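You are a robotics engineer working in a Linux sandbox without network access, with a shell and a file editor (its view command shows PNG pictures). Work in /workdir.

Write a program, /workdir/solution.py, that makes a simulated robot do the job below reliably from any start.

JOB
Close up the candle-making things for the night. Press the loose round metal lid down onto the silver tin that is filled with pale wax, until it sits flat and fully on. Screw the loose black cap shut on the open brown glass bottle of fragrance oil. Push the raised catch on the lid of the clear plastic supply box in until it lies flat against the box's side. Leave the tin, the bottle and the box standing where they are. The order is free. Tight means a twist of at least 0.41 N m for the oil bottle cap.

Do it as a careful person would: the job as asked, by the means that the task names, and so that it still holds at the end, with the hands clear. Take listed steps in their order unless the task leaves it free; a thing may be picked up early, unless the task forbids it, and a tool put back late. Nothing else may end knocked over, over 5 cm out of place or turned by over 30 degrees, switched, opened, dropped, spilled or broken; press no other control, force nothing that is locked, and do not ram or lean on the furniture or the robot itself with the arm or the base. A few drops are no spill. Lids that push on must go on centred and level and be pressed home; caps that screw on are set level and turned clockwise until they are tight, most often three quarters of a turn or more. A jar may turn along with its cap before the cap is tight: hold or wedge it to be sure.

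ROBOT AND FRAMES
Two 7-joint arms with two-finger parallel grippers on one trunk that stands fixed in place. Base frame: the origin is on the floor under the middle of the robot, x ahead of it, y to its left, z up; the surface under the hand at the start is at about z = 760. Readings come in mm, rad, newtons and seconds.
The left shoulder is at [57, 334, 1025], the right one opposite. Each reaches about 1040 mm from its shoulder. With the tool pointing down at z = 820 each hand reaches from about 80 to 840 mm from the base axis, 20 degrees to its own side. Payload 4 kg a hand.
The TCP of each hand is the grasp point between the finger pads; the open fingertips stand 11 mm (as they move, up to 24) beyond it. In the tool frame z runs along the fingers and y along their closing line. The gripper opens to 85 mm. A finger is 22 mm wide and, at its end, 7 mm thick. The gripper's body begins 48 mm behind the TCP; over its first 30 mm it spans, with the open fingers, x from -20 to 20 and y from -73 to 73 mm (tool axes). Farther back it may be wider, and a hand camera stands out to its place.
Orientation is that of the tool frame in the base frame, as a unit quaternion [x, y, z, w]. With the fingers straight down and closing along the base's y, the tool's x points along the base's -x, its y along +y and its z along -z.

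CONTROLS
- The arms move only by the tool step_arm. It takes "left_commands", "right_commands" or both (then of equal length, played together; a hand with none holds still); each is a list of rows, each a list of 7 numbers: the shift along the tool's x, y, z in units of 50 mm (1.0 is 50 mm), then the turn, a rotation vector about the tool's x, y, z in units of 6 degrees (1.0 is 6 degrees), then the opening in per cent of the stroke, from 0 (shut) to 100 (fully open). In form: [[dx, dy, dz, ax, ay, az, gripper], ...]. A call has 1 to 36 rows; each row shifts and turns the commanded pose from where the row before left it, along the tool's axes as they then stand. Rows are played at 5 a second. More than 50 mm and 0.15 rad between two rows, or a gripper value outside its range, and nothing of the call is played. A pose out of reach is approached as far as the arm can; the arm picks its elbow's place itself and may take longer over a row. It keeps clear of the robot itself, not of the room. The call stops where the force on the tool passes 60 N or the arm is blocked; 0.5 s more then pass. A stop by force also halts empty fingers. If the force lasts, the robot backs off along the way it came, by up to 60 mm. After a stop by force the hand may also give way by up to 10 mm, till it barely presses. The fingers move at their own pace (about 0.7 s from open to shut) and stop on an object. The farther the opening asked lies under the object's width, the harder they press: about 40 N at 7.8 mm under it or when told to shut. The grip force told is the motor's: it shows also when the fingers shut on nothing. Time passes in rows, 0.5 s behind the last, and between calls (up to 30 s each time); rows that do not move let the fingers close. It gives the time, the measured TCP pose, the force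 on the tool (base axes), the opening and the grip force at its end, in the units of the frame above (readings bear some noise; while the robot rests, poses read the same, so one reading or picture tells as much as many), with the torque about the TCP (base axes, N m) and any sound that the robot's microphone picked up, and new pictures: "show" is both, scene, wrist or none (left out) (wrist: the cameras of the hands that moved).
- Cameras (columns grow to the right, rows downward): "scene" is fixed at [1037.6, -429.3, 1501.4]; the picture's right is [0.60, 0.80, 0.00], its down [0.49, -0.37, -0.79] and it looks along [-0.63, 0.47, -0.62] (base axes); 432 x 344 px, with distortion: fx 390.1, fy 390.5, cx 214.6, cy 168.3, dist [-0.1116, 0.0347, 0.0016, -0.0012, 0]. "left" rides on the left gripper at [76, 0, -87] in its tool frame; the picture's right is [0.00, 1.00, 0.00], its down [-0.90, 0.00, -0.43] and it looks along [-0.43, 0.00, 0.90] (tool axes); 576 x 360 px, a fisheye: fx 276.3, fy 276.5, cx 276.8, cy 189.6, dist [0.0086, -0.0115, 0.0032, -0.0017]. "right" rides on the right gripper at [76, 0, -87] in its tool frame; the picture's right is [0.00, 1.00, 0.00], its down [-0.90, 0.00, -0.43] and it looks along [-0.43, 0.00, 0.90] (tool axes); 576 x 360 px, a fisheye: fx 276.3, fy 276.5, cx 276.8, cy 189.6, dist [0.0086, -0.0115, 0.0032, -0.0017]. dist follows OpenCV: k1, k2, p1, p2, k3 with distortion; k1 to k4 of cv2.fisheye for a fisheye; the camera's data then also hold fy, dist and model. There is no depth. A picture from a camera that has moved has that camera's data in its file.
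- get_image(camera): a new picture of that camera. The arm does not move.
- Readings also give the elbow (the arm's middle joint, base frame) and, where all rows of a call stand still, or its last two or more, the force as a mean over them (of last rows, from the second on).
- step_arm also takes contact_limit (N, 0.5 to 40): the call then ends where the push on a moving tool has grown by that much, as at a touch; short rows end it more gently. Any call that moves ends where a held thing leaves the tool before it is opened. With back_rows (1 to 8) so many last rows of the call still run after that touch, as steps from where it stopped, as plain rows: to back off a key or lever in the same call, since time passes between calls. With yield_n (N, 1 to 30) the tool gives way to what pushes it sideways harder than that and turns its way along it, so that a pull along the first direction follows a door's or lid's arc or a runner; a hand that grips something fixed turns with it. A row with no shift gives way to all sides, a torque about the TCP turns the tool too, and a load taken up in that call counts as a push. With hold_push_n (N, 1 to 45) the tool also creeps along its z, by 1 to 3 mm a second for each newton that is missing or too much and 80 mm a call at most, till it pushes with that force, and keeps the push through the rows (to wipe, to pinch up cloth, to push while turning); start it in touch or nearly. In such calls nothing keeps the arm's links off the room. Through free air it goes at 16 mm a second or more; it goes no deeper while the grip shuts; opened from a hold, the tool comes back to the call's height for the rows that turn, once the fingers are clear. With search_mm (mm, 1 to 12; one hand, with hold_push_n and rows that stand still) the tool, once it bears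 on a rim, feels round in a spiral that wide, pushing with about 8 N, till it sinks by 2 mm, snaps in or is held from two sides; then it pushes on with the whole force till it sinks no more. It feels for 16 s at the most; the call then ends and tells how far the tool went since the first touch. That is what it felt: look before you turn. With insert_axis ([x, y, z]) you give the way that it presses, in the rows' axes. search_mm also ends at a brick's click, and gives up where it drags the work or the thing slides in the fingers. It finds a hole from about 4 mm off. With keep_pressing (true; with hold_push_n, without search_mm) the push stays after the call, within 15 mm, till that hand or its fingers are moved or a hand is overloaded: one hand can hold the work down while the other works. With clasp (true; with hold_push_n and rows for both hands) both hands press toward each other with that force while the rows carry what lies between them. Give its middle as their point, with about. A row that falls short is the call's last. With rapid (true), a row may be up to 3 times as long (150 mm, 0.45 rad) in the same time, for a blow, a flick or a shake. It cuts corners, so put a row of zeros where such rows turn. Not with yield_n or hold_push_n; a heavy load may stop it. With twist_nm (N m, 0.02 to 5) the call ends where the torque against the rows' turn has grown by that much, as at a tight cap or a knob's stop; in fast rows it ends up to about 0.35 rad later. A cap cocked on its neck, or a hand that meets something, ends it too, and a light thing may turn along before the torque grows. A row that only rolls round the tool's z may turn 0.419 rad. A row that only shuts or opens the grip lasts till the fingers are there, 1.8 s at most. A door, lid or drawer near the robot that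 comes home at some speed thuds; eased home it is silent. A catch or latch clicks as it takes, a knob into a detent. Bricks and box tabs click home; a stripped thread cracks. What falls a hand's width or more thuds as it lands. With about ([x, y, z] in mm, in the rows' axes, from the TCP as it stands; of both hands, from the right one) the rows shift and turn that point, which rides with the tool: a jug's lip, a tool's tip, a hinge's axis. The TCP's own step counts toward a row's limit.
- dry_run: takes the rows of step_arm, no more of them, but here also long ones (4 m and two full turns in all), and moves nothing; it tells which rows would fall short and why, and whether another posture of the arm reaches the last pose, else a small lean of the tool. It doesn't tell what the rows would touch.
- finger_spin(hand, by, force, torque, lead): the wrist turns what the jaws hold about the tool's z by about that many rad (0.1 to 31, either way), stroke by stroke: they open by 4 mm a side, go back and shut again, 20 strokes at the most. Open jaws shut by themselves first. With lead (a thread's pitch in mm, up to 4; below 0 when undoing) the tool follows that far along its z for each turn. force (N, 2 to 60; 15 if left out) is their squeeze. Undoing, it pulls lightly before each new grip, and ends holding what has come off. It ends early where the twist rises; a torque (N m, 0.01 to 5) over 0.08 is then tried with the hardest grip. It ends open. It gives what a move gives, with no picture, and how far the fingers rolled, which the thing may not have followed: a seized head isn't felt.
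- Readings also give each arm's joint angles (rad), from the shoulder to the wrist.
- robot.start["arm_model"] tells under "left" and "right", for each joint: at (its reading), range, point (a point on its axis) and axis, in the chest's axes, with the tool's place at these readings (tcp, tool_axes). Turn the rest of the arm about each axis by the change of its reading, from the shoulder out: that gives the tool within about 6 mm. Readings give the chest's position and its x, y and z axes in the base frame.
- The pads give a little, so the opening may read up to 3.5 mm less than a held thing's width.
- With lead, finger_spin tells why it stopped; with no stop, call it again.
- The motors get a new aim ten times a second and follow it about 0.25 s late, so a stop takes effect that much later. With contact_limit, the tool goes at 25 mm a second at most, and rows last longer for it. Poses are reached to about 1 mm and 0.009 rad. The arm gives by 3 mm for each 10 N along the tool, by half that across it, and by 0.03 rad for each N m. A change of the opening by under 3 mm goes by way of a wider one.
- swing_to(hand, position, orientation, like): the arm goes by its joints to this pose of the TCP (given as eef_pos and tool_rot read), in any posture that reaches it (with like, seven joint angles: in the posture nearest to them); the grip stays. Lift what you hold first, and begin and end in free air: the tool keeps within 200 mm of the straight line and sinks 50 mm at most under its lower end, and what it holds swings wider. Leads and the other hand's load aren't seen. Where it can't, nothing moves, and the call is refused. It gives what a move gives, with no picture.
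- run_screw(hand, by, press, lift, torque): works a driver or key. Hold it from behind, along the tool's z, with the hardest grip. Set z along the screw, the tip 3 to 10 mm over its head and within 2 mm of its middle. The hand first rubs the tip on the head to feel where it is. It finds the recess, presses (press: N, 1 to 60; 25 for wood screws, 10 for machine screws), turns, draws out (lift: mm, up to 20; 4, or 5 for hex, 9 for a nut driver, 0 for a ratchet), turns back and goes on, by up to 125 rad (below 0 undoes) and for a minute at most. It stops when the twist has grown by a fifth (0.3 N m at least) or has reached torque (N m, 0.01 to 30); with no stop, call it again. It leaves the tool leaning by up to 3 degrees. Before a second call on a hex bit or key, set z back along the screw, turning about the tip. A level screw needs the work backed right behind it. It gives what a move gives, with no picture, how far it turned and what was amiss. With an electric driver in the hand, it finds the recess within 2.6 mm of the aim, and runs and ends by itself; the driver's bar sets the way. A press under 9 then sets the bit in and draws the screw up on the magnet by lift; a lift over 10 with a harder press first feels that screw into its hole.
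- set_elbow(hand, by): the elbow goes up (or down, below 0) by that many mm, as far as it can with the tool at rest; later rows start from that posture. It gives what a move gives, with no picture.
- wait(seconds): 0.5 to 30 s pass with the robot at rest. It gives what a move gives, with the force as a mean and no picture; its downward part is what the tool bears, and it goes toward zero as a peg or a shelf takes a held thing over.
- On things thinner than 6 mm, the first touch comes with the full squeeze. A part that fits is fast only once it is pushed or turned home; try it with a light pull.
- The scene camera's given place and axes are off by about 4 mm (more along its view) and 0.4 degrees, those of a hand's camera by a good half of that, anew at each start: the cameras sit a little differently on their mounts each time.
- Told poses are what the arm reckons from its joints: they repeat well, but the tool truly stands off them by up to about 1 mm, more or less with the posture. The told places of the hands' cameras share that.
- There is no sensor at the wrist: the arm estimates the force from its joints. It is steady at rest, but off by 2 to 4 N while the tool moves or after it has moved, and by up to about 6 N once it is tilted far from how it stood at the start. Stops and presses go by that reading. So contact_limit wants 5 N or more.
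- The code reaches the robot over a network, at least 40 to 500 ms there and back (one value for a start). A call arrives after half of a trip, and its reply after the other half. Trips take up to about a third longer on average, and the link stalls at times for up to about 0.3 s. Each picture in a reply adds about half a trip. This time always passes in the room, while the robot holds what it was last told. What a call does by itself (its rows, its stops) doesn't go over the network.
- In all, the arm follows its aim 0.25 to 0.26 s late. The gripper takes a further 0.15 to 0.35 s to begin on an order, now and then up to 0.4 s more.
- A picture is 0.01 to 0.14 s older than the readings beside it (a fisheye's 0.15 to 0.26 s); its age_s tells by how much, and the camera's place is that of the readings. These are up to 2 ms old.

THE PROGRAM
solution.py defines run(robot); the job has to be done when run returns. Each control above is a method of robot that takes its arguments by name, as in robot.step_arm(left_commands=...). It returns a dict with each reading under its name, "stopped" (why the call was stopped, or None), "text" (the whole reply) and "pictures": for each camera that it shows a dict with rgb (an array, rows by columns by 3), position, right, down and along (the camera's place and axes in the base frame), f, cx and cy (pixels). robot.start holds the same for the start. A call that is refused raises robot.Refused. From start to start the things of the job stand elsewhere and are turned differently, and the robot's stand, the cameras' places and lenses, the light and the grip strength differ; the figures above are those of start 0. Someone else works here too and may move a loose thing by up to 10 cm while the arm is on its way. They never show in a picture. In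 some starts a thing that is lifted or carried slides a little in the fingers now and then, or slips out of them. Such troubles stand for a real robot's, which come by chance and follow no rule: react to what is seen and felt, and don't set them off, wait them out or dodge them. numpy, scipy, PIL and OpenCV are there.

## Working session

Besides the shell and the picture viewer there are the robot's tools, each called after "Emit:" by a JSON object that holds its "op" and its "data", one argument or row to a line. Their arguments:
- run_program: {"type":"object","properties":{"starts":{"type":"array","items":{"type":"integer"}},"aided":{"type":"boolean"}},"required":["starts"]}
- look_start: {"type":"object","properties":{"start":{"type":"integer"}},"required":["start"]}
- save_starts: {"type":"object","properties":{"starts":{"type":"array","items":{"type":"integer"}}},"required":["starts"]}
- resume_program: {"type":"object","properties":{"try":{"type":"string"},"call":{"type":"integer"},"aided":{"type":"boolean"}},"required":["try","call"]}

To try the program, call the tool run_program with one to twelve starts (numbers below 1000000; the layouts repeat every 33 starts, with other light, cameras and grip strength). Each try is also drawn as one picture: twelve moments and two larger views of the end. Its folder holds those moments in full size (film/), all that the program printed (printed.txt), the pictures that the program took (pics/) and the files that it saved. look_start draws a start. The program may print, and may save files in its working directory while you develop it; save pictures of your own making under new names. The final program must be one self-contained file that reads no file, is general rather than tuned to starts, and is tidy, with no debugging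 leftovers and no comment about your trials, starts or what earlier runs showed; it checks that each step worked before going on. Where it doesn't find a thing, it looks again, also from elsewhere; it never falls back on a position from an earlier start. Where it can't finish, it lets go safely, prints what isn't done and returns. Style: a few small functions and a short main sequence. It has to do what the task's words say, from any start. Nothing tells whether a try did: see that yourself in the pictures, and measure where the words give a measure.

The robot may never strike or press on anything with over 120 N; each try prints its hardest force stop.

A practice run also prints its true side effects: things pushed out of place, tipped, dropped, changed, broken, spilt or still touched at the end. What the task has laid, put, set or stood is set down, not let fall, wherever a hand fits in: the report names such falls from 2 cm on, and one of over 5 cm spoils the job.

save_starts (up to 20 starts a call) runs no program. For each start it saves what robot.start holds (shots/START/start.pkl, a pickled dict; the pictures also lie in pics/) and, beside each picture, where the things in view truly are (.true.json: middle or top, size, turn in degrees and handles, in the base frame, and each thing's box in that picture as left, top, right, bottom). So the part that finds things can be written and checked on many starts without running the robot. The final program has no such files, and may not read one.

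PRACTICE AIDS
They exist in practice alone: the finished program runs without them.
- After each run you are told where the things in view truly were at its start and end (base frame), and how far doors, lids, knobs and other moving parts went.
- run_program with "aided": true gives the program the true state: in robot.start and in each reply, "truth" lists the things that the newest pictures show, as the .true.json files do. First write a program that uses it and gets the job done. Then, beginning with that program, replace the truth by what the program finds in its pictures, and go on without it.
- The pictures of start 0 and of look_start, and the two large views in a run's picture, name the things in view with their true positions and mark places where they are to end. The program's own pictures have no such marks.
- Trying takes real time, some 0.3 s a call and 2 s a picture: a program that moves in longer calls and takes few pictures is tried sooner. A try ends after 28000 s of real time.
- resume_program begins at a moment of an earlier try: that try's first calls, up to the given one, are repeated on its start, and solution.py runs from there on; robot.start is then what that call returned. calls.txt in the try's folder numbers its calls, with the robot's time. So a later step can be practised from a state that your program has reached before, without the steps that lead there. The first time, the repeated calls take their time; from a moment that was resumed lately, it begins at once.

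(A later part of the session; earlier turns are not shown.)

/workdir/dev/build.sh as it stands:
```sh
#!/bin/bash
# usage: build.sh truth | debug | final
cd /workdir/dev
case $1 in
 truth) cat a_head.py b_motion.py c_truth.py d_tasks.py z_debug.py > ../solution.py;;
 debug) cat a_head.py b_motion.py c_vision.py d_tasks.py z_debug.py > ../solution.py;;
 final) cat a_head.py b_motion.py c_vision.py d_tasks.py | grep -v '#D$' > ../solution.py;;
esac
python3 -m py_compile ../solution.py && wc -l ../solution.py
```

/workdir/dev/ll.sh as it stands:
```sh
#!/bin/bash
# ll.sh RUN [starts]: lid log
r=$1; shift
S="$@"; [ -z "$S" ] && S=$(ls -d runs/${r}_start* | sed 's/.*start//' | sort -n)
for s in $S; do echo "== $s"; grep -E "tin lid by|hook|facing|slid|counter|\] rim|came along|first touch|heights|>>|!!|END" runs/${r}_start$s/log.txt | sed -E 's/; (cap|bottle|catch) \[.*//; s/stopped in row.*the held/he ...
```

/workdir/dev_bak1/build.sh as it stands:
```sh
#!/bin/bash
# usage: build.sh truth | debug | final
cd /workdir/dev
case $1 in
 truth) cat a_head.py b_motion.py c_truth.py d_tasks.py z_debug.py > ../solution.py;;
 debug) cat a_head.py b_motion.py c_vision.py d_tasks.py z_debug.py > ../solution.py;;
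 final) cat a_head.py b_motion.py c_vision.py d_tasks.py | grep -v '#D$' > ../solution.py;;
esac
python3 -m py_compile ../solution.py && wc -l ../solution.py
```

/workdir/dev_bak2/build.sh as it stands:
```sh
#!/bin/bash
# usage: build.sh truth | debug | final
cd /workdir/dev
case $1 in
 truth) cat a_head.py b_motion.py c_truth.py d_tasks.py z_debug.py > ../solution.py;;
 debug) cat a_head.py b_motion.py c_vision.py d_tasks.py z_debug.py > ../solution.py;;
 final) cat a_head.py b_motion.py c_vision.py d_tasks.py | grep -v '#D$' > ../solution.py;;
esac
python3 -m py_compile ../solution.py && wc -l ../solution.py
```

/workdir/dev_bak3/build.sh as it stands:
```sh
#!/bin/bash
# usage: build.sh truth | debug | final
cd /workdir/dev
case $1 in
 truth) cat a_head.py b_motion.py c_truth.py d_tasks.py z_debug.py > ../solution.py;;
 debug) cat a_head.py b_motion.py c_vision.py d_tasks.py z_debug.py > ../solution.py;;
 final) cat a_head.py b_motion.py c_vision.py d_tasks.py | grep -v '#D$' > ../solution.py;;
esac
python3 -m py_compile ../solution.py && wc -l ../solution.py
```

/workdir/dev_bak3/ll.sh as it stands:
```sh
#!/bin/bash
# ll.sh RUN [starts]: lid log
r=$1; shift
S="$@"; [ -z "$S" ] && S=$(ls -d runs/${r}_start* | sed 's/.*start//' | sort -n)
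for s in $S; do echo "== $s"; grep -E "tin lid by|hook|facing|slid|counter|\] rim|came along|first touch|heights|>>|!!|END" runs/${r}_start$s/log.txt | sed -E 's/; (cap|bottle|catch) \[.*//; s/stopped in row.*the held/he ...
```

Emit:
{"op": "run_program", "data": {
  "starts": [16,17,18,7,12,0,36,40,45,50,51,49],
  "aided": true
}}

```text
start 16: the program ran to its end; ended at 150 s after 91 calls; force stops 0; side effects: none; picture: runs/037_start16/film.png
truly, at the start (base frame, mm): lavender tin candle middle [688.0, 236.0, 782.0], turned -177.0 degrees; fragrance oil bottle middle [834.0, -122.0, 800.0], turned 16.0 degrees; supply box catch middle [698.0, -270.0, 813.0], turned to 80.0 degrees (shut 0.0, open 80.0); tin lid middle [680.0, 150.0, 766.0], turned -90.0 degrees; oil bottle cap middle [680.0, -20.0, 766.0], turned -90.0 degrees; long tealight wick middle [738.0, -198.0, 810.0], turned -90.0 degrees; dye bottle middle [737.0, -250.0, 805.0], turned -178.0 degrees; dye bottle cap middle [737.0, -267.0, 805.0], turned -178.0 degrees; dye bottle cap middle [734.0, -222.0, 774.0], turned 172.0 degrees; dye bottle middle [727.0, -266.0, 774.0], turned -178.0 degrees; dye bottle middle [737.0, -205.0, 774.0], turned 172.0 degrees; supply box lid middle [769.0, -270.0, 829.0], turned to -0.0 degrees (shut 0.0, open 115.0); dye bottle middle [738.0, -322.0, 805.0], turned -176.0 degrees; dye bottle cap middle [727.0, -283.0, 774.0], turned -178.0 degrees; dye bottle cap middle [739.0, -339.0, 805.0], turned -176.0 degrees; dye bottle middle [779.0, -231.0, 805.0], turned 12.0 degrees
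truly, at the end (base frame, mm): lavender tin candle middle [694.0, 234.0, 782.0], turned -178.0 degrees; fragrance oil bottle middle [834.0, -122.0, 800.0], turned 16.0 degrees; supply box catch middle [698.0, -270.0, 813.0], turned to 80.0 degrees (shut 0.0, open 80.0); tin lid middle [694.0, 234.0, 800.0], turned -177.0 degrees; dye bottle middle [738.0, -322.0, 805.0], turned -176.0 degrees; dye bottle cap middle [739.0, -339.0, 805.0], turned -176.0 degrees; dye bottle cap middle [737.0, -267.0, 805.0], turned -178.0 degrees; dye bottle middle [737.0, -250.0, 805.0], turned -178.0 degrees; supply box lid middle [769.0, -270.0, 829.0], turned to -0.0 degrees (shut 0.0, open 115.0); dye bottle middle [729.0, -327.0, 774.0], turned 3.0 degrees; dye bottle cap middle [730.0, -344.0, 774.0], turned 3.0 degrees; dye bottle middle [727.0, -266.0, 774.0], turned -178.0 degrees; long tealight wick middle [738.0, -198.0, 810.0], turned -90.0 degrees; long tealight wick middle [772.0, -310.0, 810.0], turned -90.0 degrees; dye bottle cap middle [734.0, -222.0, 774.0], turned 172.0 degrees; lift-out tray middle [770.0, -270.0, 804.0], turned -90.0 degrees
truly, parts that move: supply box catch turns from 0 (shut) to 80 (open) degrees: 80 at the start, 80 to 80 on the way, 80 at the end; supply box lid turns from 0 (shut) to 115 (open) degrees: -0 at the start, -0 to -0 on the way, -0 at the end

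start 17: the program ran to its end; ended at 214 s after 118 calls; force stops 0; side effects: none; picture: runs/037_start17/film.png
truly, at the start (base frame, mm): lavender tin candle middle [776.0, 194.0, 782.0], turned 174.0 degrees; fragrance oil bottle middle [722.0, 57.0, 800.0], turned -97.0 degrees; supply box catch middle [648.0, -220.0, 813.0], turned to 80.0 degrees (shut 0.0, open 80.0); dye bottle middle [687.0, -200.0, 805.0], turned -178.0 degrees; long tealight wick middle [688.0, -148.0, 810.0], turned -90.0 degrees; dye bottle cap middle [687.0, -217.0, 805.0], turned -178.0 degrees; supply box lid middle [719.0, -220.0, 829.0], turned to -0.0 degrees (shut 0.0, open 115.0); tin lid middle [630.0, 200.0, 766.0], turned -90.0 degrees; dye bottle middle [688.0, -272.0, 805.0], turned -176.0 degrees; dye bottle middle [677.0, -216.0, 774.0], turned -178.0 degrees; dye bottle cap middle [684.0, -172.0, 774.0], turned 172.0 degrees; dye bottle middle [729.0, -181.0, 805.0], turned 12.0 degrees; dye bottle middle [687.0, -155.0, 774.0], turned 172.0 degrees; dye bottle cap middle [689.0, -289.0, 805.0], turned -176.0 degrees; dye bottle cap middle [677.0, -233.0, 774.0], turned -178.0 degrees; dye bottle cap middle [732.0, -198.0, 805.0], turned 12.0 degrees
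truly, at the end (base frame, mm): lavender tin candle middle [791.0, 241.0, 782.0], turned 164.0 degrees; fragrance oil bottle middle [722.0, 57.0, 800.0], turned -97.0 degrees; supply box catch middle [648.0, -220.0, 813.0], turned to 80.0 degrees (shut 0.0, open 80.0); dye bottle cap middle [689.0, -289.0, 805.0], turned -176.0 degrees; dye bottle middle [688.0, -272.0, 805.0], turned -176.0 degrees; dye bottle cap middle [687.0, -217.0, 805.0], turned -178.0 degrees; dye bottle cap middle [680.0, -294.0, 774.0], turned 3.0 degrees; dye bottle middle [679.0, -277.0, 774.0], turned 3.0 degrees; supply box lid middle [719.0, -220.0, 829.0], turned to -0.0 degrees (shut 0.0, open 115.0); dye bottle middle [687.0, -200.0, 805.0], turned -178.0 degrees; dye bottle cap middle [677.0, -233.0, 774.0], turned -178.0 degrees; long tealight wick middle [722.0, -260.0, 810.0], turned -90.0 degrees; dye bottle middle [677.0, -216.0, 774.0], turned -178.0 degrees; dye bottle cap middle [707.0, -298.0, 774.0], turned 2.0 degrees; dye bottle middle [707.0, -281.0, 774.0], turned 2.0 degrees; lift-out tray middle [720.0, -220.0, 804.0], turned -90.0 degrees
truly, parts that move: supply box catch turns from 0 (shut) to 80 (open) degrees: 80 at the start, 80 to 80 on the way, 80 at the end; supply box lid turns from 0 (shut) to 115 (open) degrees: -0 at the start, -0 to -0 on the way, -0 at the end
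Trouble with pressing the lid on the tin: the fingers missed the tin

start 18: the program ran to its end; ended at 182 s after 114 calls; force stops 0; side effects: none; picture: runs/037_start18/film.png
truly, at the start (base frame, mm): lavender tin candle middle [619.0, 248.0, 782.0], turned -111.0 degrees; fragrance oil bottle middle [607.0, 74.0, 800.0], turned 124.0 degrees; supply box catch middle [648.0, -270.0, 813.0], turned to 80.0 degrees (shut 0.0, open 80.0); dye bottle middle [687.0, -250.0, 805.0], turned -178.0 degrees; long tealight wick middle [688.0, -198.0, 810.0], turned -90.0 degrees; dye bottle cap middle [687.0, -267.0, 805.0], turned -178.0 degrees; supply box lid middle [719.0, -270.0, 829.0], turned to -0.0 degrees (shut 0.0, open 115.0); dye bottle middle [688.0, -322.0, 805.0], turned -176.0 degrees; dye bottle middle [677.0, -266.0, 774.0], turned -178.0 degrees; dye bottle cap middle [684.0, -222.0, 774.0], turned 172.0 degrees; dye bottle middle [687.0, -205.0, 774.0], turned 172.0 degrees; dye bottle cap middle [677.0, -283.0, 774.0], turned -178.0 degrees; dye bottle cap middle [689.0, -339.0, 805.0], turned -176.0 degrees; dye bottle middle [729.0, -231.0, 805.0], turned 12.0 degrees; dye bottle cap middle [732.0, -248.0, 805.0], turned 12.0 degrees; lift-out tray middle [720.0, -270.0, 804.0], turned -90.0 degrees
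truly, at the end (base frame, mm): lavender tin candle middle [693.0, 281.0, 782.0], turned -110.0 degrees; fragrance oil bottle middle [607.0, 74.0, 800.0], turned 124.0 degrees; supply box catch middle [648.0, -270.0, 813.0], turned to 80.0 degrees (shut 0.0, open 80.0); dye bottle middle [688.0, -322.0, 805.0], turned -176.0 degrees; dye bottle cap middle [689.0, -339.0, 805.0], turned -176.0 degrees; dye bottle cap middle [687.0, -267.0, 805.0], turned -178.0 degrees; dye bottle middle [687.0, -250.0, 805.0], turned -178.0 degrees; tin lid middle [693.0, 281.0, 800.0], turned -19.0 degrees; supply box lid middle [719.0, -270.0, 829.0], turned to -0.0 degrees (shut 0.0, open 115.0); dye bottle middle [679.0, -327.0, 774.0], turned 3.0 degrees; dye bottle cap middle [680.0, -344.0, 774.0], turned 3.0 degrees; dye bottle cap middle [677.0, -283.0, 774.0], turned -178.0 degrees; dye bottle middle [677.0, -266.0, 774.0], turned -178.0 degrees; long tealight wick middle [688.0, -198.0, 810.0], turned -90.0 degrees; long tealight wick middle [722.0, -310.0, 810.0], turned -90.0 degrees; lift-out tray middle [720.0, -270.0, 804.0], turned -90.0 degrees
truly, parts that move: supply box catch turns from 0 (shut) to 80 (open) degrees: 80 at the start, 80 to 80 on the way, 80 at the end; supply box lid turns from 0 (shut) to 115 (open) degrees: -0 at the start, -0 to -0 on the way, -0 at the end
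Trouble with pressing the lid on the tin: the fingers missed the tin

start 7: the program ran to its end; ended at 187 s after 90 calls; force stops 0; side effects: none; picture: runs/037_start7/film.png
truly, at the start (base frame, mm): lavender tin candle middle [783.0, 149.0, 782.0], turned -172.0 degrees; fragrance oil bottle middle [782.0, 15.0, 800.0], turned -152.0 degrees; supply box catch middle [698.0, -220.0, 813.0], turned to 80.0 degrees (shut 0.0, open 80.0); dye bottle cap middle [737.0, -217.0, 805.0], turned -178.0 degrees; dye bottle middle [737.0, -200.0, 805.0], turned -178.0 degrees; dye bottle middle [738.0, -272.0, 805.0], turned -176.0 degrees; dye bottle cap middle [739.0, -289.0, 805.0], turned -176.0 degrees; supply box lid middle [769.0, -220.0, 829.0], turned to -0.0 degrees (shut 0.0, open 115.0); long tealight wick middle [738.0, -148.0, 810.0], turned -90.0 degrees; dye bottle middle [727.0, -216.0, 774.0], turned -178.0 degrees; dye bottle cap middle [727.0, -233.0, 774.0], turned -178.0 degrees; dye bottle middle [729.0, -277.0, 774.0], turned 3.0 degrees; dye bottle cap middle [730.0, -294.0, 774.0], turned 3.0 degrees; dye bottle cap middle [734.0, -172.0, 774.0], turned 172.0 degrees; lift-out tray middle [770.0, -220.0, 804.0], turned -90.0 degrees; dye bottle middle [737.0, -155.0, 774.0], turned 172.0 degrees
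truly, at the end (base frame, mm): lavender tin candle middle [793.0, 145.0, 782.0], turned -170.0 degrees; fragrance oil bottle middle [782.0, 15.0, 800.0], turned -152.0 degrees; supply box catch middle [698.0, -220.0, 813.0], turned to 80.0 degrees (shut 0.0, open 80.0); dye bottle cap middle [739.0, -289.0, 805.0], turned -176.0 degrees; dye bottle middle [738.0, -272.0, 805.0], turned -176.0 degrees; dye bottle cap middle [737.0, -217.0, 805.0], turned -178.0 degrees; dye bottle cap middle [730.0, -294.0, 774.0], turned 3.0 degrees; dye bottle middle [729.0, -277.0, 774.0], turned 3.0 degrees; dye bottle middle [737.0, -200.0, 805.0], turned -178.0 degrees; supply box lid middle [769.0, -220.0, 829.0], turned to -0.0 degrees (shut 0.0, open 115.0); dye bottle cap middle [727.0, -233.0, 774.0], turned -178.0 degrees; dye bottle middle [727.0, -216.0, 774.0], turned -178.0 degrees; long tealight wick middle [772.0, -260.0, 810.0], turned -90.0 degrees; dye bottle cap middle [757.0, -298.0, 774.0], turned 2.0 degrees; dye bottle middle [757.0, -281.0, 774.0], turned 2.0 degrees; lift-out tray middle [770.0, -220.0, 804.0], turned -90.0 degrees
truly, parts that move: supply box catch turns from 0 (shut) to 80 (open) degrees: 80 at the start, 80 to 80 on the way, 80 at the end; supply box lid turns from 0 (shut) to 115 (open) degrees: -0 at the start, -0 to -0 on the way, -0 at the end

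start 12: the program ran to its end; ended at 170 s after 87 calls; force stops 0; side effects: none; picture: runs/037_start12/film.png
truly, at the start (base frame, mm): lavender tin candle middle [728.0, 180.0, 782.0], turned -177.0 degrees; fragrance oil bottle middle [621.0, -7.0, 800.0], turned 53.0 degrees; supply box catch middle [598.0, -170.0, 813.0], turned to 80.0 degrees (shut 0.0, open 80.0); dye bottle cap middle [637.0, -167.0, 805.0], turned -178.0 degrees; dye bottle middle [637.0, -150.0, 805.0], turned -178.0 degrees; supply box lid middle [669.0, -170.0, 829.0], turned to -0.0 degrees (shut 0.0, open 115.0); dye bottle middle [638.0, -222.0, 805.0], turned -176.0 degrees; dye bottle cap middle [639.0, -239.0, 805.0], turned -176.0 degrees; long tealight wick middle [638.0, -98.0, 810.0], turned -90.0 degrees; dye bottle middle [627.0, -166.0, 774.0], turned -178.0 degrees; dye bottle cap middle [627.0, -183.0, 774.0], turned -178.0 degrees; tin lid middle [580.0, 250.0, 766.0], turned -90.0 degrees; dye bottle middle [629.0, -227.0, 774.0], turned 3.0 degrees; dye bottle cap middle [634.0, -122.0, 774.0], turned 172.0 degrees; dye bottle middle [679.0, -131.0, 805.0], turned 12.0 degrees; lift-out tray middle [670.0, -170.0, 804.0], turned -90.0 degrees
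truly, at the end (base frame, mm): lavender tin candle middle [734.0, 178.0, 782.0], turned -178.0 degrees; fragrance oil bottle middle [621.0, -7.0, 800.0], turned 53.0 degrees; supply box catch middle [598.0, -170.0, 813.0], turned to 80.0 degrees (shut 0.0, open 80.0); dye bottle cap middle [639.0, -239.0, 805.0], turned -176.0 degrees; dye bottle middle [638.0, -222.0, 805.0], turned -176.0 degrees; dye bottle cap middle [630.0, -244.0, 774.0], turned 3.0 degrees; dye bottle middle [629.0, -227.0, 774.0], turned 3.0 degrees; supply box lid middle [669.0, -170.0, 829.0], turned to -0.0 degrees (shut 0.0, open 115.0); dye bottle cap middle [637.0, -167.0, 805.0], turned -178.0 degrees; long tealight wick middle [672.0, -210.0, 810.0], turned -90.0 degrees; dye bottle cap middle [657.0, -248.0, 774.0], turned 2.0 degrees; dye bottle middle [657.0, -231.0, 774.0], turned 2.0 degrees; dye bottle middle [637.0, -150.0, 805.0], turned -178.0 degrees; dye bottle cap middle [627.0, -183.0, 774.0], turned -178.0 degrees; long tealight wick middle [700.0, -232.0, 810.0], turned -90.0 degrees; lift-out tray middle [670.0, -170.0, 804.0], turned -90.0 degrees
truly, parts that move: supply box catch turns from 0 (shut) to 80 (open) degrees: 80 at the start, 80 to 80 on the way, 80 at the end; supply box lid turns from 0 (shut) to 115 (open) degrees: -0 at the start, -0 to -0 on the way, -0 at the end

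start 0: the program ran to its end; ended at 146 s after 87 calls; force stops 0; side effects: none; picture: runs/037_start0/film.png
truly, at the start (base frame, mm): lavender tin candle middle [673.0, 145.0, 782.0], turned 113.0 degrees; fragrance oil bottle middle [741.0, -8.0, 800.0], turned 19.0 degrees; supply box catch middle [598.0, -220.0, 813.0], turned to 80.0 degrees (shut 0.0, open 80.0); dye bottle middle [638.0, -272.0, 805.0], turned -176.0 degrees; dye bottle cap middle [639.0, -289.0, 805.0], turned -176.0 degrees; supply box lid middle [669.0, -220.0, 829.0], turned to -0.0 degrees (shut 0.0, open 115.0); dye bottle cap middle [637.0, -217.0, 805.0], turned -178.0 degrees; dye bottle middle [637.0, -200.0, 805.0], turned -178.0 degrees; long tealight wick middle [672.0, -260.0, 810.0], turned -90.0 degrees; dye bottle middle [629.0, -277.0, 774.0], turned 3.0 degrees; dye bottle cap middle [630.0, -294.0, 774.0], turned 3.0 degrees; dye bottle cap middle [627.0, -233.0, 774.0], turned -178.0 degrees; long tealight wick middle [638.0, -148.0, 810.0], turned -90.0 degrees; dye bottle middle [627.0, -216.0, 774.0], turned -178.0 degrees; lift-out tray middle [670.0, -220.0, 804.0], turned -90.0 degrees; dye bottle cap middle [682.0, -198.0, 805.0], turned 12.0 degrees
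truly, at the end (base frame, mm): lavender tin candle middle [678.0, 143.0, 782.0], turned 114.0 degrees; fragrance oil bottle middle [741.0, -8.0, 800.0], turned 19.0 degrees; supply box catch middle [598.0, -220.0, 813.0], turned to 80.0 degrees (shut 0.0, open 80.0); dye bottle cap middle [639.0, -289.0, 805.0], turned -176.0 degrees; dye bottle middle [638.0, -272.0, 805.0], turned -176.0 degrees; supply box lid middle [669.0, -220.0, 829.0], turned to -0.0 degrees (shut 0.0, open 115.0); dye bottle cap middle [637.0, -217.0, 805.0], turned -178.0 degrees; dye bottle cap middle [630.0, -294.0, 774.0], turned 3.0 degrees; dye bottle middle [629.0, -277.0, 774.0], turned 3.0 degrees; dye bottle middle [637.0, -200.0, 805.0], turned -178.0 degrees; long tealight wick middle [672.0, -260.0, 810.0], turned -90.0 degrees; dye bottle cap middle [627.0, -233.0, 774.0], turned -178.0 degrees; dye bottle cap middle [657.0, -298.0, 774.0], turned 2.0 degrees; dye bottle middle [657.0, -281.0, 774.0], turned 2.0 degrees; dye bottle middle [627.0, -216.0, 774.0], turned -178.0 degrees; lift-out tray middle [670.0, -220.0, 804.0], turned -90.0 degrees
truly, parts that move: supply box catch turns from 0 (shut) to 80 (open) degrees: 80 at the start, 80 to 80 on the way, 80 at the end; supply box lid turns from 0 (shut) to 115 (open) degrees: -0 at the start, -0 to -0 on the way, -0 at the end

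start 36: the program ran to its end; ended at 146 s after 88 calls; force stops 0; side effects: none; picture: runs/037_start36/film.png
truly, at the start (base frame, mm): lavender tin candle middle [712.0, 35.0, 782.0], turned 124.0 degrees; fragrance oil bottle middle [588.0, -75.0, 800.0], turned -108.0 degrees; supply box catch middle [598.0, -220.0, 813.0], turned to 80.0 degrees (shut 0.0, open 80.0); dye bottle middle [637.0, -199.0, 805.0], turned -178.0 degrees; dye bottle cap middle [637.0, -217.0, 805.0], turned -178.0 degrees; long tealight wick middle [638.0, -148.0, 810.0], turned -90.0 degrees; supply box lid middle [669.0, -220.0, 829.0], turned to -0.0 degrees (shut 0.0, open 115.0); dye bottle middle [638.0, -271.0, 805.0], turned -176.0 degrees; tin lid middle [580.0, 200.0, 766.0], turned -90.0 degrees; oil bottle cap middle [580.0, 30.0, 766.0], turned -90.0 degrees; dye bottle cap middle [639.0, -289.0, 805.0], turned -176.0 degrees; dye bottle middle [627.0, -215.0, 774.0], turned -178.0 degrees; dye bottle cap middle [634.0, -172.0, 774.0], turned 172.0 degrees; dye bottle middle [679.0, -181.0, 805.0], turned 12.0 degrees; dye bottle middle [637.0, -155.0, 774.0], turned 172.0 degrees; dye bottle cap middle [682.0, -198.0, 805.0], turned 12.0 degrees
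truly, at the end (base frame, mm): lavender tin candle middle [723.0, 27.0, 782.0], turned 124.0 degrees; fragrance oil bottle middle [588.0, -75.0, 800.0], turned -108.0 degrees; supply box catch middle [598.0, -220.0, 813.0], turned to 80.0 degrees (shut 0.0, open 80.0); dye bottle cap middle [639.0, -289.0, 805.0], turned -176.0 degrees; dye bottle middle [638.0, -271.0, 805.0], turned -176.0 degrees; supply box lid middle [669.0, -220.0, 829.0], turned to -0.0 degrees (shut 0.0, open 115.0); dye bottle cap middle [637.0, -217.0, 805.0], turned -178.0 degrees; dye bottle cap middle [630.0, -294.0, 774.0], turned 3.0 degrees; dye bottle middle [629.0, -276.0, 774.0], turned 3.0 degrees; dye bottle middle [637.0, -199.0, 805.0], turned -178.0 degrees; long tealight wick middle [672.0, -260.0, 810.0], turned -90.0 degrees; dye bottle cap middle [627.0, -233.0, 774.0], turned -178.0 degrees; dye bottle cap middle [657.0, -298.0, 774.0], turned 2.0 degrees; dye bottle middle [657.0, -280.0, 774.0], turned 2.0 degrees; dye bottle middle [627.0, -215.0, 774.0], turned -178.0 degrees; lift-out tray middle [670.0, -220.0, 804.0], turned -90.0 degrees
truly, parts that move: supply box catch turns from 0 (shut) to 80 (open) degrees: 80 at the start, 80 to 80 on the way, 80 at the end; supply box lid turns from 0 (shut) to 115 (open) degrees: -0 at the start, -0 to -0 on the way, -0 at the end

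start 40: the program ran to its end; ended at 148 s after 89 calls; force stops 0; side effects: none; picture: runs/037_start40/film.png
truly, at the start (base frame, mm): lavender tin candle middle [783.0, 149.0, 782.0], turned -172.0 degrees; fragrance oil bottle middle [782.0, 15.0, 800.0], turned -152.0 degrees; supply box catch middle [698.0, -220.0, 813.0], turned to 80.0 degrees (shut 0.0, open 80.0); dye bottle cap middle [737.0, -217.0, 805.0], turned -178.0 degrees; dye bottle middle [738.0, -272.0, 805.0], turned -176.0 degrees; dye bottle middle [737.0, -200.0, 805.0], turned -178.0 degrees; dye bottle cap middle [739.0, -289.0, 805.0], turned -176.0 degrees; supply box lid middle [769.0, -220.0, 829.0], turned to -0.0 degrees (shut 0.0, open 115.0); long tealight wick middle [738.0, -148.0, 810.0], turned -90.0 degrees; dye bottle middle [727.0, -216.0, 774.0], turned -178.0 degrees; dye bottle middle [729.0, -277.0, 774.0], turned 3.0 degrees; dye bottle cap middle [730.0, -294.0, 774.0], turned 3.0 degrees; dye bottle cap middle [734.0, -172.0, 774.0], turned 172.0 degrees; lift-out tray middle [770.0, -220.0, 804.0], turned -90.0 degrees; dye bottle middle [737.0, -155.0, 774.0], turned 172.0 degrees; dye bottle middle [779.0, -181.0, 805.0], turned 12.0 degrees
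truly, at the end (base frame, mm): lavender tin candle middle [792.0, 145.0, 782.0], turned -173.0 degrees; fragrance oil bottle middle [782.0, 15.0, 800.0], turned -152.0 degrees; supply box catch middle [698.0, -220.0, 813.0], turned to 80.0 degrees (shut 0.0, open 80.0); dye bottle cap middle [739.0, -289.0, 805.0], turned -176.0 degrees; dye bottle middle [738.0, -272.0, 805.0], turned -176.0 degrees; dye bottle cap middle [737.0, -217.0, 805.0], turned -178.0 degrees; dye bottle cap middle [730.0, -294.0, 774.0], turned 3.0 degrees; dye bottle middle [729.0, -277.0, 774.0], turned 3.0 degrees; dye bottle middle [737.0, -200.0, 805.0], turned -178.0 degrees; supply box lid middle [769.0, -220.0, 829.0], turned to -0.0 degrees (shut 0.0, open 115.0); dye bottle cap middle [727.0, -233.0, 774.0], turned -178.0 degrees; dye bottle middle [727.0, -216.0, 774.0], turned -178.0 degrees; long tealight wick middle [772.0, -260.0, 810.0], turned -90.0 degrees; dye bottle cap middle [757.0, -298.0, 774.0], turned 2.0 degrees; dye bottle middle [757.0, -281.0, 774.0], turned 2.0 degrees; long tealight wick middle [738.0, -148.0, 810.0], turned -90.0 degrees
truly, parts that move: supply box catch turns from 0 (shut) to 80 (open) degrees: 80 at the start, 80 to 80 on the way, 80 at the end; supply box lid turns from 0 (shut) to 115 (open) degrees: -0 at the start, -0 to -0 on the way, -0 at the end

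start 45: the program ran to its end; ended at 143 s after 89 calls; force stops 0; side effects: none; picture: runs/037_start45/film.png
truly, at the start (base frame, mm): lavender tin candle middle [728.0, 180.0, 782.0], turned -177.0 degrees; fragrance oil bottle middle [621.0, -7.0, 800.0], turned 53.0 degrees; supply box catch middle [598.0, -170.0, 813.0], turned to 80.0 degrees (shut 0.0, open 80.0); dye bottle middle [638.0, -222.0, 805.0], turned -176.0 degrees; supply box lid middle [669.0, -170.0, 829.0], turned to -0.0 degrees (shut 0.0, open 115.0); dye bottle cap middle [639.0, -239.0, 805.0], turned -176.0 degrees; dye bottle cap middle [637.0, -167.0, 805.0], turned -178.0 degrees; dye bottle middle [637.0, -150.0, 805.0], turned -178.0 degrees; long tealight wick middle [672.0, -210.0, 810.0], turned -90.0 degrees; dye bottle middle [629.0, -227.0, 774.0], turned 3.0 degrees; long tealight wick middle [638.0, -98.0, 810.0], turned -90.0 degrees; dye bottle cap middle [630.0, -244.0, 774.0], turned 3.0 degrees; dye bottle middle [627.0, -166.0, 774.0], turned -178.0 degrees; lift-out tray middle [670.0, -170.0, 804.0], turned -90.0 degrees; dye bottle cap middle [682.0, -148.0, 805.0], turned 12.0 degrees; dye bottle middle [679.0, -131.0, 805.0], turned 12.0 degrees
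truly, at the end (base frame, mm): lavender tin candle middle [733.0, 178.0, 782.0], turned -176.0 degrees; fragrance oil bottle middle [621.0, -7.0, 800.0], turned 53.0 degrees; supply box catch middle [598.0, -170.0, 813.0], turned to 80.0 degrees (shut 0.0, open 80.0); dye bottle cap middle [639.0, -239.0, 805.0], turned -176.0 degrees; dye bottle middle [638.0, -222.0, 805.0], turned -176.0 degrees; dye bottle cap middle [630.0, -244.0, 774.0], turned 3.0 degrees; dye bottle middle [629.0, -227.0, 774.0], turned 3.0 degrees; supply box lid middle [669.0, -170.0, 829.0], turned to -0.0 degrees (shut 0.0, open 115.0); dye bottle cap middle [637.0, -167.0, 805.0], turned -178.0 degrees; long tealight wick middle [672.0, -210.0, 810.0], turned -90.0 degrees; dye bottle cap middle [657.0, -248.0, 774.0], turned 2.0 degrees; dye bottle middle [657.0, -231.0, 774.0], turned 2.0 degrees; dye bottle middle [637.0, -150.0, 805.0], turned -178.0 degrees; dye bottle cap middle [627.0, -183.0, 774.0], turned -178.0 degrees; long tealight wick middle [700.0, -232.0, 810.0], turned -90.0 degrees; lift-out tray middle [670.0, -170.0, 804.0], turned -90.0 degrees
truly, parts that move: supply box catch turns from 0 (shut) to 80 (open) degrees: 80 at the start, 80 to 80 on the way, 80 at the end; supply box lid turns from 0 (shut) to 115 (open) degrees: -0 at the start, -0 to -0 on the way, -0 at the end

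start 50: the program ran to its end; ended at 144 s after 87 calls; force stops 0; side effects: none; picture: runs/037_start50/film.png
truly, at the start (base frame, mm): lavender tin candle middle [776.0, 194.0, 782.0], turned 174.0 degrees; fragrance oil bottle middle [722.0, 57.0, 800.0], turned -97.0 degrees; supply box catch middle [648.0, -220.0, 813.0], turned to 80.0 degrees (shut 0.0, open 80.0); tin lid middle [630.0, 200.0, 766.0], turned -90.0 degrees; oil bottle cap middle [630.0, 30.0, 766.0], turned -90.0 degrees; dye bottle middle [687.0, -199.0, 805.0], turned -178.0 degrees; dye bottle cap middle [687.0, -217.0, 805.0], turned -178.0 degrees; long tealight wick middle [688.0, -148.0, 810.0], turned -90.0 degrees; supply box lid middle [719.0, -220.0, 829.0], turned to -0.0 degrees (shut 0.0, open 115.0); dye bottle middle [688.0, -271.0, 805.0], turned -176.0 degrees; dye bottle cap middle [689.0, -289.0, 805.0], turned -176.0 degrees; dye bottle middle [677.0, -215.0, 774.0], turned -178.0 degrees; dye bottle cap middle [677.0, -233.0, 774.0], turned -178.0 degrees; tabbed wick middle [836.0, 146.0, 790.0], turned -90.0 degrees; dye bottle cap middle [684.0, -172.0, 774.0], turned 172.0 degrees; dye bottle middle [679.0, -276.0, 774.0], turned 3.0 degrees
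truly, at the end (base frame, mm): lavender tin candle middle [786.0, 193.0, 782.0], turned 174.0 degrees; fragrance oil bottle middle [722.0, 57.0, 800.0], turned -97.0 degrees; supply box catch middle [648.0, -220.0, 813.0], turned to 80.0 degrees (shut 0.0, open 80.0); dye bottle cap middle [689.0, -289.0, 805.0], turned -176.0 degrees; dye bottle middle [688.0, -271.0, 805.0], turned -176.0 degrees; dye bottle cap middle [687.0, -217.0, 805.0], turned -178.0 degrees; dye bottle cap middle [680.0, -294.0, 774.0], turned 3.0 degrees; supply box lid middle [719.0, -220.0, 829.0], turned to -0.0 degrees (shut 0.0, open 115.0); dye bottle middle [679.0, -276.0, 774.0], turned 3.0 degrees; dye bottle middle [687.0, -199.0, 805.0], turned -178.0 degrees; dye bottle cap middle [677.0, -233.0, 774.0], turned -178.0 degrees; long tealight wick middle [722.0, -260.0, 810.0], turned -90.0 degrees; dye bottle middle [677.0, -215.0, 774.0], turned -178.0 degrees; dye bottle cap middle [707.0, -298.0, 774.0], turned 2.0 degrees; dye bottle middle [707.0, -280.0, 774.0], turned 2.0 degrees; lift-out tray middle [720.0, -220.0, 804.0], turned -90.0 degrees
truly, parts that move: supply box catch turns from 0 (shut) to 80 (open) degrees: 80 at the start, 80 to 80 on the way, 80 at the end; supply box lid turns from 0 (shut) to 115 (open) degrees: -0 at the start, -0 to -0 on the way, -0 at the end

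start 51: the program ran to its end; ended at 161 s after 87 calls; force stops 0; side effects: none; picture: runs/037_start51/film.png
truly, at the start (base frame, mm): lavender tin candle middle [619.0, 248.0, 782.0], turned -111.0 degrees; fragrance oil bottle middle [607.0, 74.0, 800.0], turned 124.0 degrees; supply box catch middle [648.0, -270.0, 813.0], turned to 80.0 degrees (shut 0.0, open 80.0); tin lid middle [630.0, 150.0, 766.0], turned -90.0 degrees; long tealight wick middle [688.0, -198.0, 810.0], turned -90.0 degrees; dye bottle middle [687.0, -250.0, 805.0], turned -178.0 degrees; oil bottle cap middle [630.0, -20.0, 766.0], turned -90.0 degrees; dye bottle cap middle [687.0, -267.0, 805.0], turned -178.0 degrees; dye bottle middle [687.0, -205.0, 774.0], turned 172.0 degrees; dye bottle cap middle [684.0, -222.0, 774.0], turned 172.0 degrees; supply box lid middle [719.0, -270.0, 829.0], turned to -0.0 degrees (shut 0.0, open 115.0); dye bottle middle [677.0, -266.0, 774.0], turned -178.0 degrees; dye bottle middle [729.0, -231.0, 805.0], turned 12.0 degrees; dye bottle middle [688.0, -322.0, 805.0], turned -176.0 degrees; dye bottle cap middle [677.0, -283.0, 774.0], turned -178.0 degrees; dye bottle cap middle [732.0, -248.0, 805.0], turned 12.0 degrees
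truly, at the end (base frame, mm): lavender tin candle middle [624.0, 248.0, 782.0], turned -112.0 degrees; fragrance oil bottle middle [607.0, 74.0, 800.0], turned 124.0 degrees; supply box catch middle [648.0, -270.0, 813.0], turned to 80.0 degrees (shut 0.0, open 80.0); tin lid middle [624.0, 248.0, 800.0], turned -21.0 degrees; dye bottle middle [688.0, -322.0, 805.0], turned -176.0 degrees; dye bottle cap middle [689.0, -339.0, 805.0], turned -176.0 degrees; dye bottle cap middle [687.0, -267.0, 805.0], turned -178.0 degrees; dye bottle middle [687.0, -250.0, 805.0], turned -178.0 degrees; supply box lid middle [719.0, -270.0, 829.0], turned to -0.0 degrees (shut 0.0, open 115.0); dye bottle middle [679.0, -327.0, 774.0], turned 3.0 degrees; dye bottle cap middle [680.0, -344.0, 774.0], turned 3.0 degrees; dye bottle cap middle [677.0, -283.0, 774.0], turned -178.0 degrees; dye bottle middle [677.0, -266.0, 774.0], turned -178.0 degrees; long tealight wick middle [688.0, -198.0, 810.0], turned -90.0 degrees; long tealight wick middle [722.0, -310.0, 810.0], turned -90.0 degrees; lift-out tray middle [720.0, -270.0, 804.0], turned -90.0 degrees
truly, parts that move: supply box catch turns from 0 (shut) to 80 (open) degrees: 80 at the start, 80 to 80 on the way, 80 at the end; supply box lid turns from 0 (shut) to 115 (open) degrees: -0 at the start, -0 to -0 on the way, -0 at the end

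start 49: the program ran to its end; ended at 176 s after 90 calls; force stops 0; side effects: none; picture: runs/037_start49/film.png
truly, at the start (base frame, mm): lavender tin candle middle [688.0, 236.0, 782.0], turned -177.0 degrees; fragrance oil bottle middle [834.0, -122.0, 800.0], turned 16.0 degrees; supply box catch middle [698.0, -270.0, 813.0], turned to 80.0 degrees (shut 0.0, open 80.0); tin lid middle [680.0, 150.0, 766.0], turned -90.0 degrees; oil bottle cap middle [680.0, -20.0, 766.0], turned -90.0 degrees
truly, at the end (base frame, mm): lavender tin candle middle [694.0, 233.0, 782.0], turned -178.0 degrees; fragrance oil bottle middle [834.0, -122.0, 800.0], turned 16.0 degrees; supply box catch middle [698.0, -270.0, 813.0], turned to 80.0 degrees (shut 0.0, open 80.0); tin lid middle [694.0, 233.0, 800.0], turned -178.0 degrees; dye bottle middle [738.0, -322.0, 805.0], turned -176.0 degrees; dye bottle cap middle [739.0, -339.0, 805.0], turned -176.0 degrees; dye bottle cap middle [737.0, -267.0, 805.0], turned -178.0 degrees; dye bottle middle [737.0, -250.0, 805.0], turned -178.0 degrees; supply box lid middle [769.0, -270.0, 829.0], turned to -0.0 degrees (shut 0.0, open 115.0); dye bottle middle [729.0, -327.0, 774.0], turned 3.0 degrees; dye bottle cap middle [730.0, -344.0, 774.0], turned 3.0 degrees; dye bottle middle [727.0, -266.0, 774.0], turned -178.0 degrees; long tealight wick middle [738.0, -198.0, 810.0], turned -90.0 degrees; long tealight wick middle [772.0, -310.0, 810.0], turned -90.0 degrees; dye bottle cap middle [734.0, -222.0, 774.0], turned 172.0 degrees; lift-out tray middle [770.0, -270.0, 804.0], turned -90.0 degrees
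truly, parts that move: supply box catch turns from 0 (shut) to 80 (open) degrees: 80 at the start, 80 to 80 on the way, 80 at the end; supply box lid turns from 0 (shut) to 115 (open) degrees: -0 at the start, -0 to -0 on the way, -0 at the end
```

```bash
cd /workdir; bash dev/ll.sh 037 | grep -v "facing tin" | grep -v "tin lid by" | cut -c1-120 | awk '/facing: was/{printf "f%s ", $3; next} {print}'
```

```text
== 0
f-0.7 f-0.6 [59] hook 1 2 rim 4.5 slid 0.2 sunk 6.7  lid [677, 144, 804] y-96 t2; candle [677, 143, 782] y114 t0
[68] first touch 1.4  
   >> [69] heard: snap
[84] heights left 8 [0.1 0.3 0.2 0.2]  lid [678, 143, 800] y-96 t0; candle [678, 143, 782] y114 t0
END lid [678, 143, 800] y-96 t0; candle [678, 143, 782] y114 t0
== 7
f-1.4 f-1.0 [62] hook 1 2 rim 0.8 slid 4.5 sunk 7.3  lid [787, 147, 803] y-110 t2; candle [787, 147, 782] y-170 t0
[71] first touch 1.1  
   >> [72] heard: snap
[87] heights left 20 [-0.  -0.1 -0.1 -0.1]  lid [793, 145, 800] y-110 t0; candle [793, 145, 782] y-170 t0
END lid [793, 145, 800] y-110 t0; candle [793, 145, 782] y-170 t0
== 12
f0.9 f0.4 [59] hook 1 2 rim 0.7 slid 4.5 sunk 7.2  lid [731, 179, 803] y-88 t2; candle [731, 179, 782] y-178 t0
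[68] first touch 1.3  
   >> [69] heard: snap
[84] heights left 8 [ 0.1 -0.   0.3  0.4]  lid [734, 178, 800] y-88 t0; candle [734, 178, 782] y-178 t0
END lid [734, 178, 800] y-88 t0; candle [734, 178, 782] y-178 t0
== 16
f0.3 f0.3 [60] hook 1 2 rim -0.4 slid 0.2 sunk 4.9  lid [692, 234, 803] y-177 t4; candle [692, 234, 782] y-178 t0
[63] hook 1 -6 rim -0.4 slid 0.2 sunk 6.6  lid [692, 234, 802] y-177 t4; candle [692, 234, 782] y-178 t0
[72] first touch 1.0  
   >> [73] heard: snap
[88] heights left 8 [-0.2 -0.2 -0.2 -0. ]  lid [694, 234, 800] y-177 t0; candle [694, 234, 782] y-178 t0
END lid [694, 234, 800] y-177 t0; candle [694, 234, 782] y-178 t0
== 17
!! Trouble with pressing the lid on the tin: the fingers missed the tin
f0.7 f-0.8 [90] hook 1 2 rim 0.5 slid -0.6 sunk 7.6  lid [784, 242, 803] y-75 t2; candle [784, 242, 782] y165 t0
[99] first touch 1.3  
   >> [100] heard: snap
[115] heights left 14 [ 0.2 -0.2  0.1  0.2]  lid [791, 241, 800] y-75 t0; candle [791, 241, 782] y164 t0
END lid [791, 241, 800] y-75 t0; candle [791, 241, 782] y164 t0
== 18
!! Trouble with pressing the lid on the tin: the fingers missed the tin
f-0.3 f0.8 [86] hook 1 2 rim -0.3 slid 1.8 sunk 7.4  lid [691, 282, 803] y-20 t2; candle [691, 281, 782] y-110 t0
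[95] first touch 1.1  
   >> [96] heard: snap
[111] heights left 8 [-0.  -0.  -0.   0.2]  lid [693, 281, 800] y-19 t0; candle [693, 281, 782] y-110 t0
END lid [693, 281, 800] y-19 t0; candle [693, 281, 782] y-110 t0
== 36
f-0.6 f-0.7 [60] hook 1 2 rim -0.3 slid 0.4 sunk 6.6  lid [714, 31, 804] y-116 t2; candle [714, 31, 782] y124 t0
[69] first touch 1.1  
   >> [70] heard: snap
[85] heights left 14 [-0.1 -0.1  0.  -0.2]  lid [723, 27, 800] y-115 t0; candle [723, 27, 782] y124 t0
END lid [723, 27, 800] y-115 t0; candle [723, 27, 782] y124 t0
== 40
f0.6 f-0.5 [61] hook 1 2 rim -0.1 slid 0.4 sunk 6.6  lid [787, 146, 803] y-113 t2; candle [787, 146, 782] y-173 t0
[70] first touch 1.6  
   >> [71] heard: snap
[86] heights left 20 [0.2 0.3 0.2 0.5]  lid [792, 145, 800] y-113 t0; candle [792, 145, 782] y-173 t0
END lid [792, 145, 800] y-113 t0; candle [792, 145, 782] y-173 t0
== 45
f0.0 f1.7 [61] hook 1 2 rim -0.7 slid -0.3 sunk 7.1  lid [730, 178, 803] y-86 t2; candle [730, 178, 782] y-176 t0
[70] first touch 0.9  
   >> [71] heard: snap
[86] heights left 8 [-0.6 -0.3 -0.4 -0.2]  lid [733, 178, 800] y-87 t0; candle [733, 178, 782] y-176 t0
END lid [733, 178, 800] y-87 t0; candle [733, 178, 782] y-176 t0
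== 49
f0.6 f-0.6 [62] hook 1 2 rim -0.3 slid -0.2 sunk 7.8  lid [691, 234, 803] y-178 t2; candle [691, 234, 782] y-178 t0
[71] first touch 1.0  
   >> [72] heard: snap
[87] heights left 8 [-0.1  0.2 -0.1 -0. ]  lid [694, 233, 800] y-178 t0; candle [694, 233, 782] y-178 t0
END lid [694, 233, 800] y-178 t0; candle [694, 233, 782] y-178 t0
== 50
f-0.1 f-0.9 [59] hook 1 2 rim 0.5 slid -0.6 sunk 7.2  lid [782, 193, 803] y-96 t2; candle [782, 193, 782] y174 t0
[68] first touch 1.0  
   >> [69] heard: snap
[84] heights left 14 [ 0.  -0.2 -0.3 -0.1]  lid [786, 193, 800] y-96 t0; candle [786, 193, 782] y174 t0
END lid [786, 193, 800] y-96 t0; candle [786, 193, 782] y174 t0
== 51
f0.1 f-0.2 [59] hook 1 2 rim -0.8 slid 1.1 sunk 6.4  lid [622, 248, 804] y-21 t2; candle [622, 248, 782] y-111 t0
[68] first touch 1.2  
   >> [69] heard: snap
[84] heights left 8 [0.2 0.1 0.2 0.1]  lid [624, 248, 800] y-21 t0; candle [624, 248, 782] y-112 t0
END lid [624, 248, 800] y-21 t0; candle [624, 248, 782] y-112 t0
```

```bash
cd /workdir && bash dev/build.sh debug; cat > dev/sm.sh <<'E'
#!/bin/bash
# sm.sh RUN: short summary
for d in $(ls -d runs/$1_start* | sort -t t -k3 -n); do echo "== ${d##*start} $(grep END $d/log.txt | sed -E 's/ y-?[0-9]+//g; s/END //')"; grep -E "!!|came along|\] rim|^slid|hook .* -6|held thing" $d/log.txt | sed -E 's/; (cap|bottle|catch) \[.*//' | cut -c1-150; done
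E
```

```text
1072 ../solution.py
```

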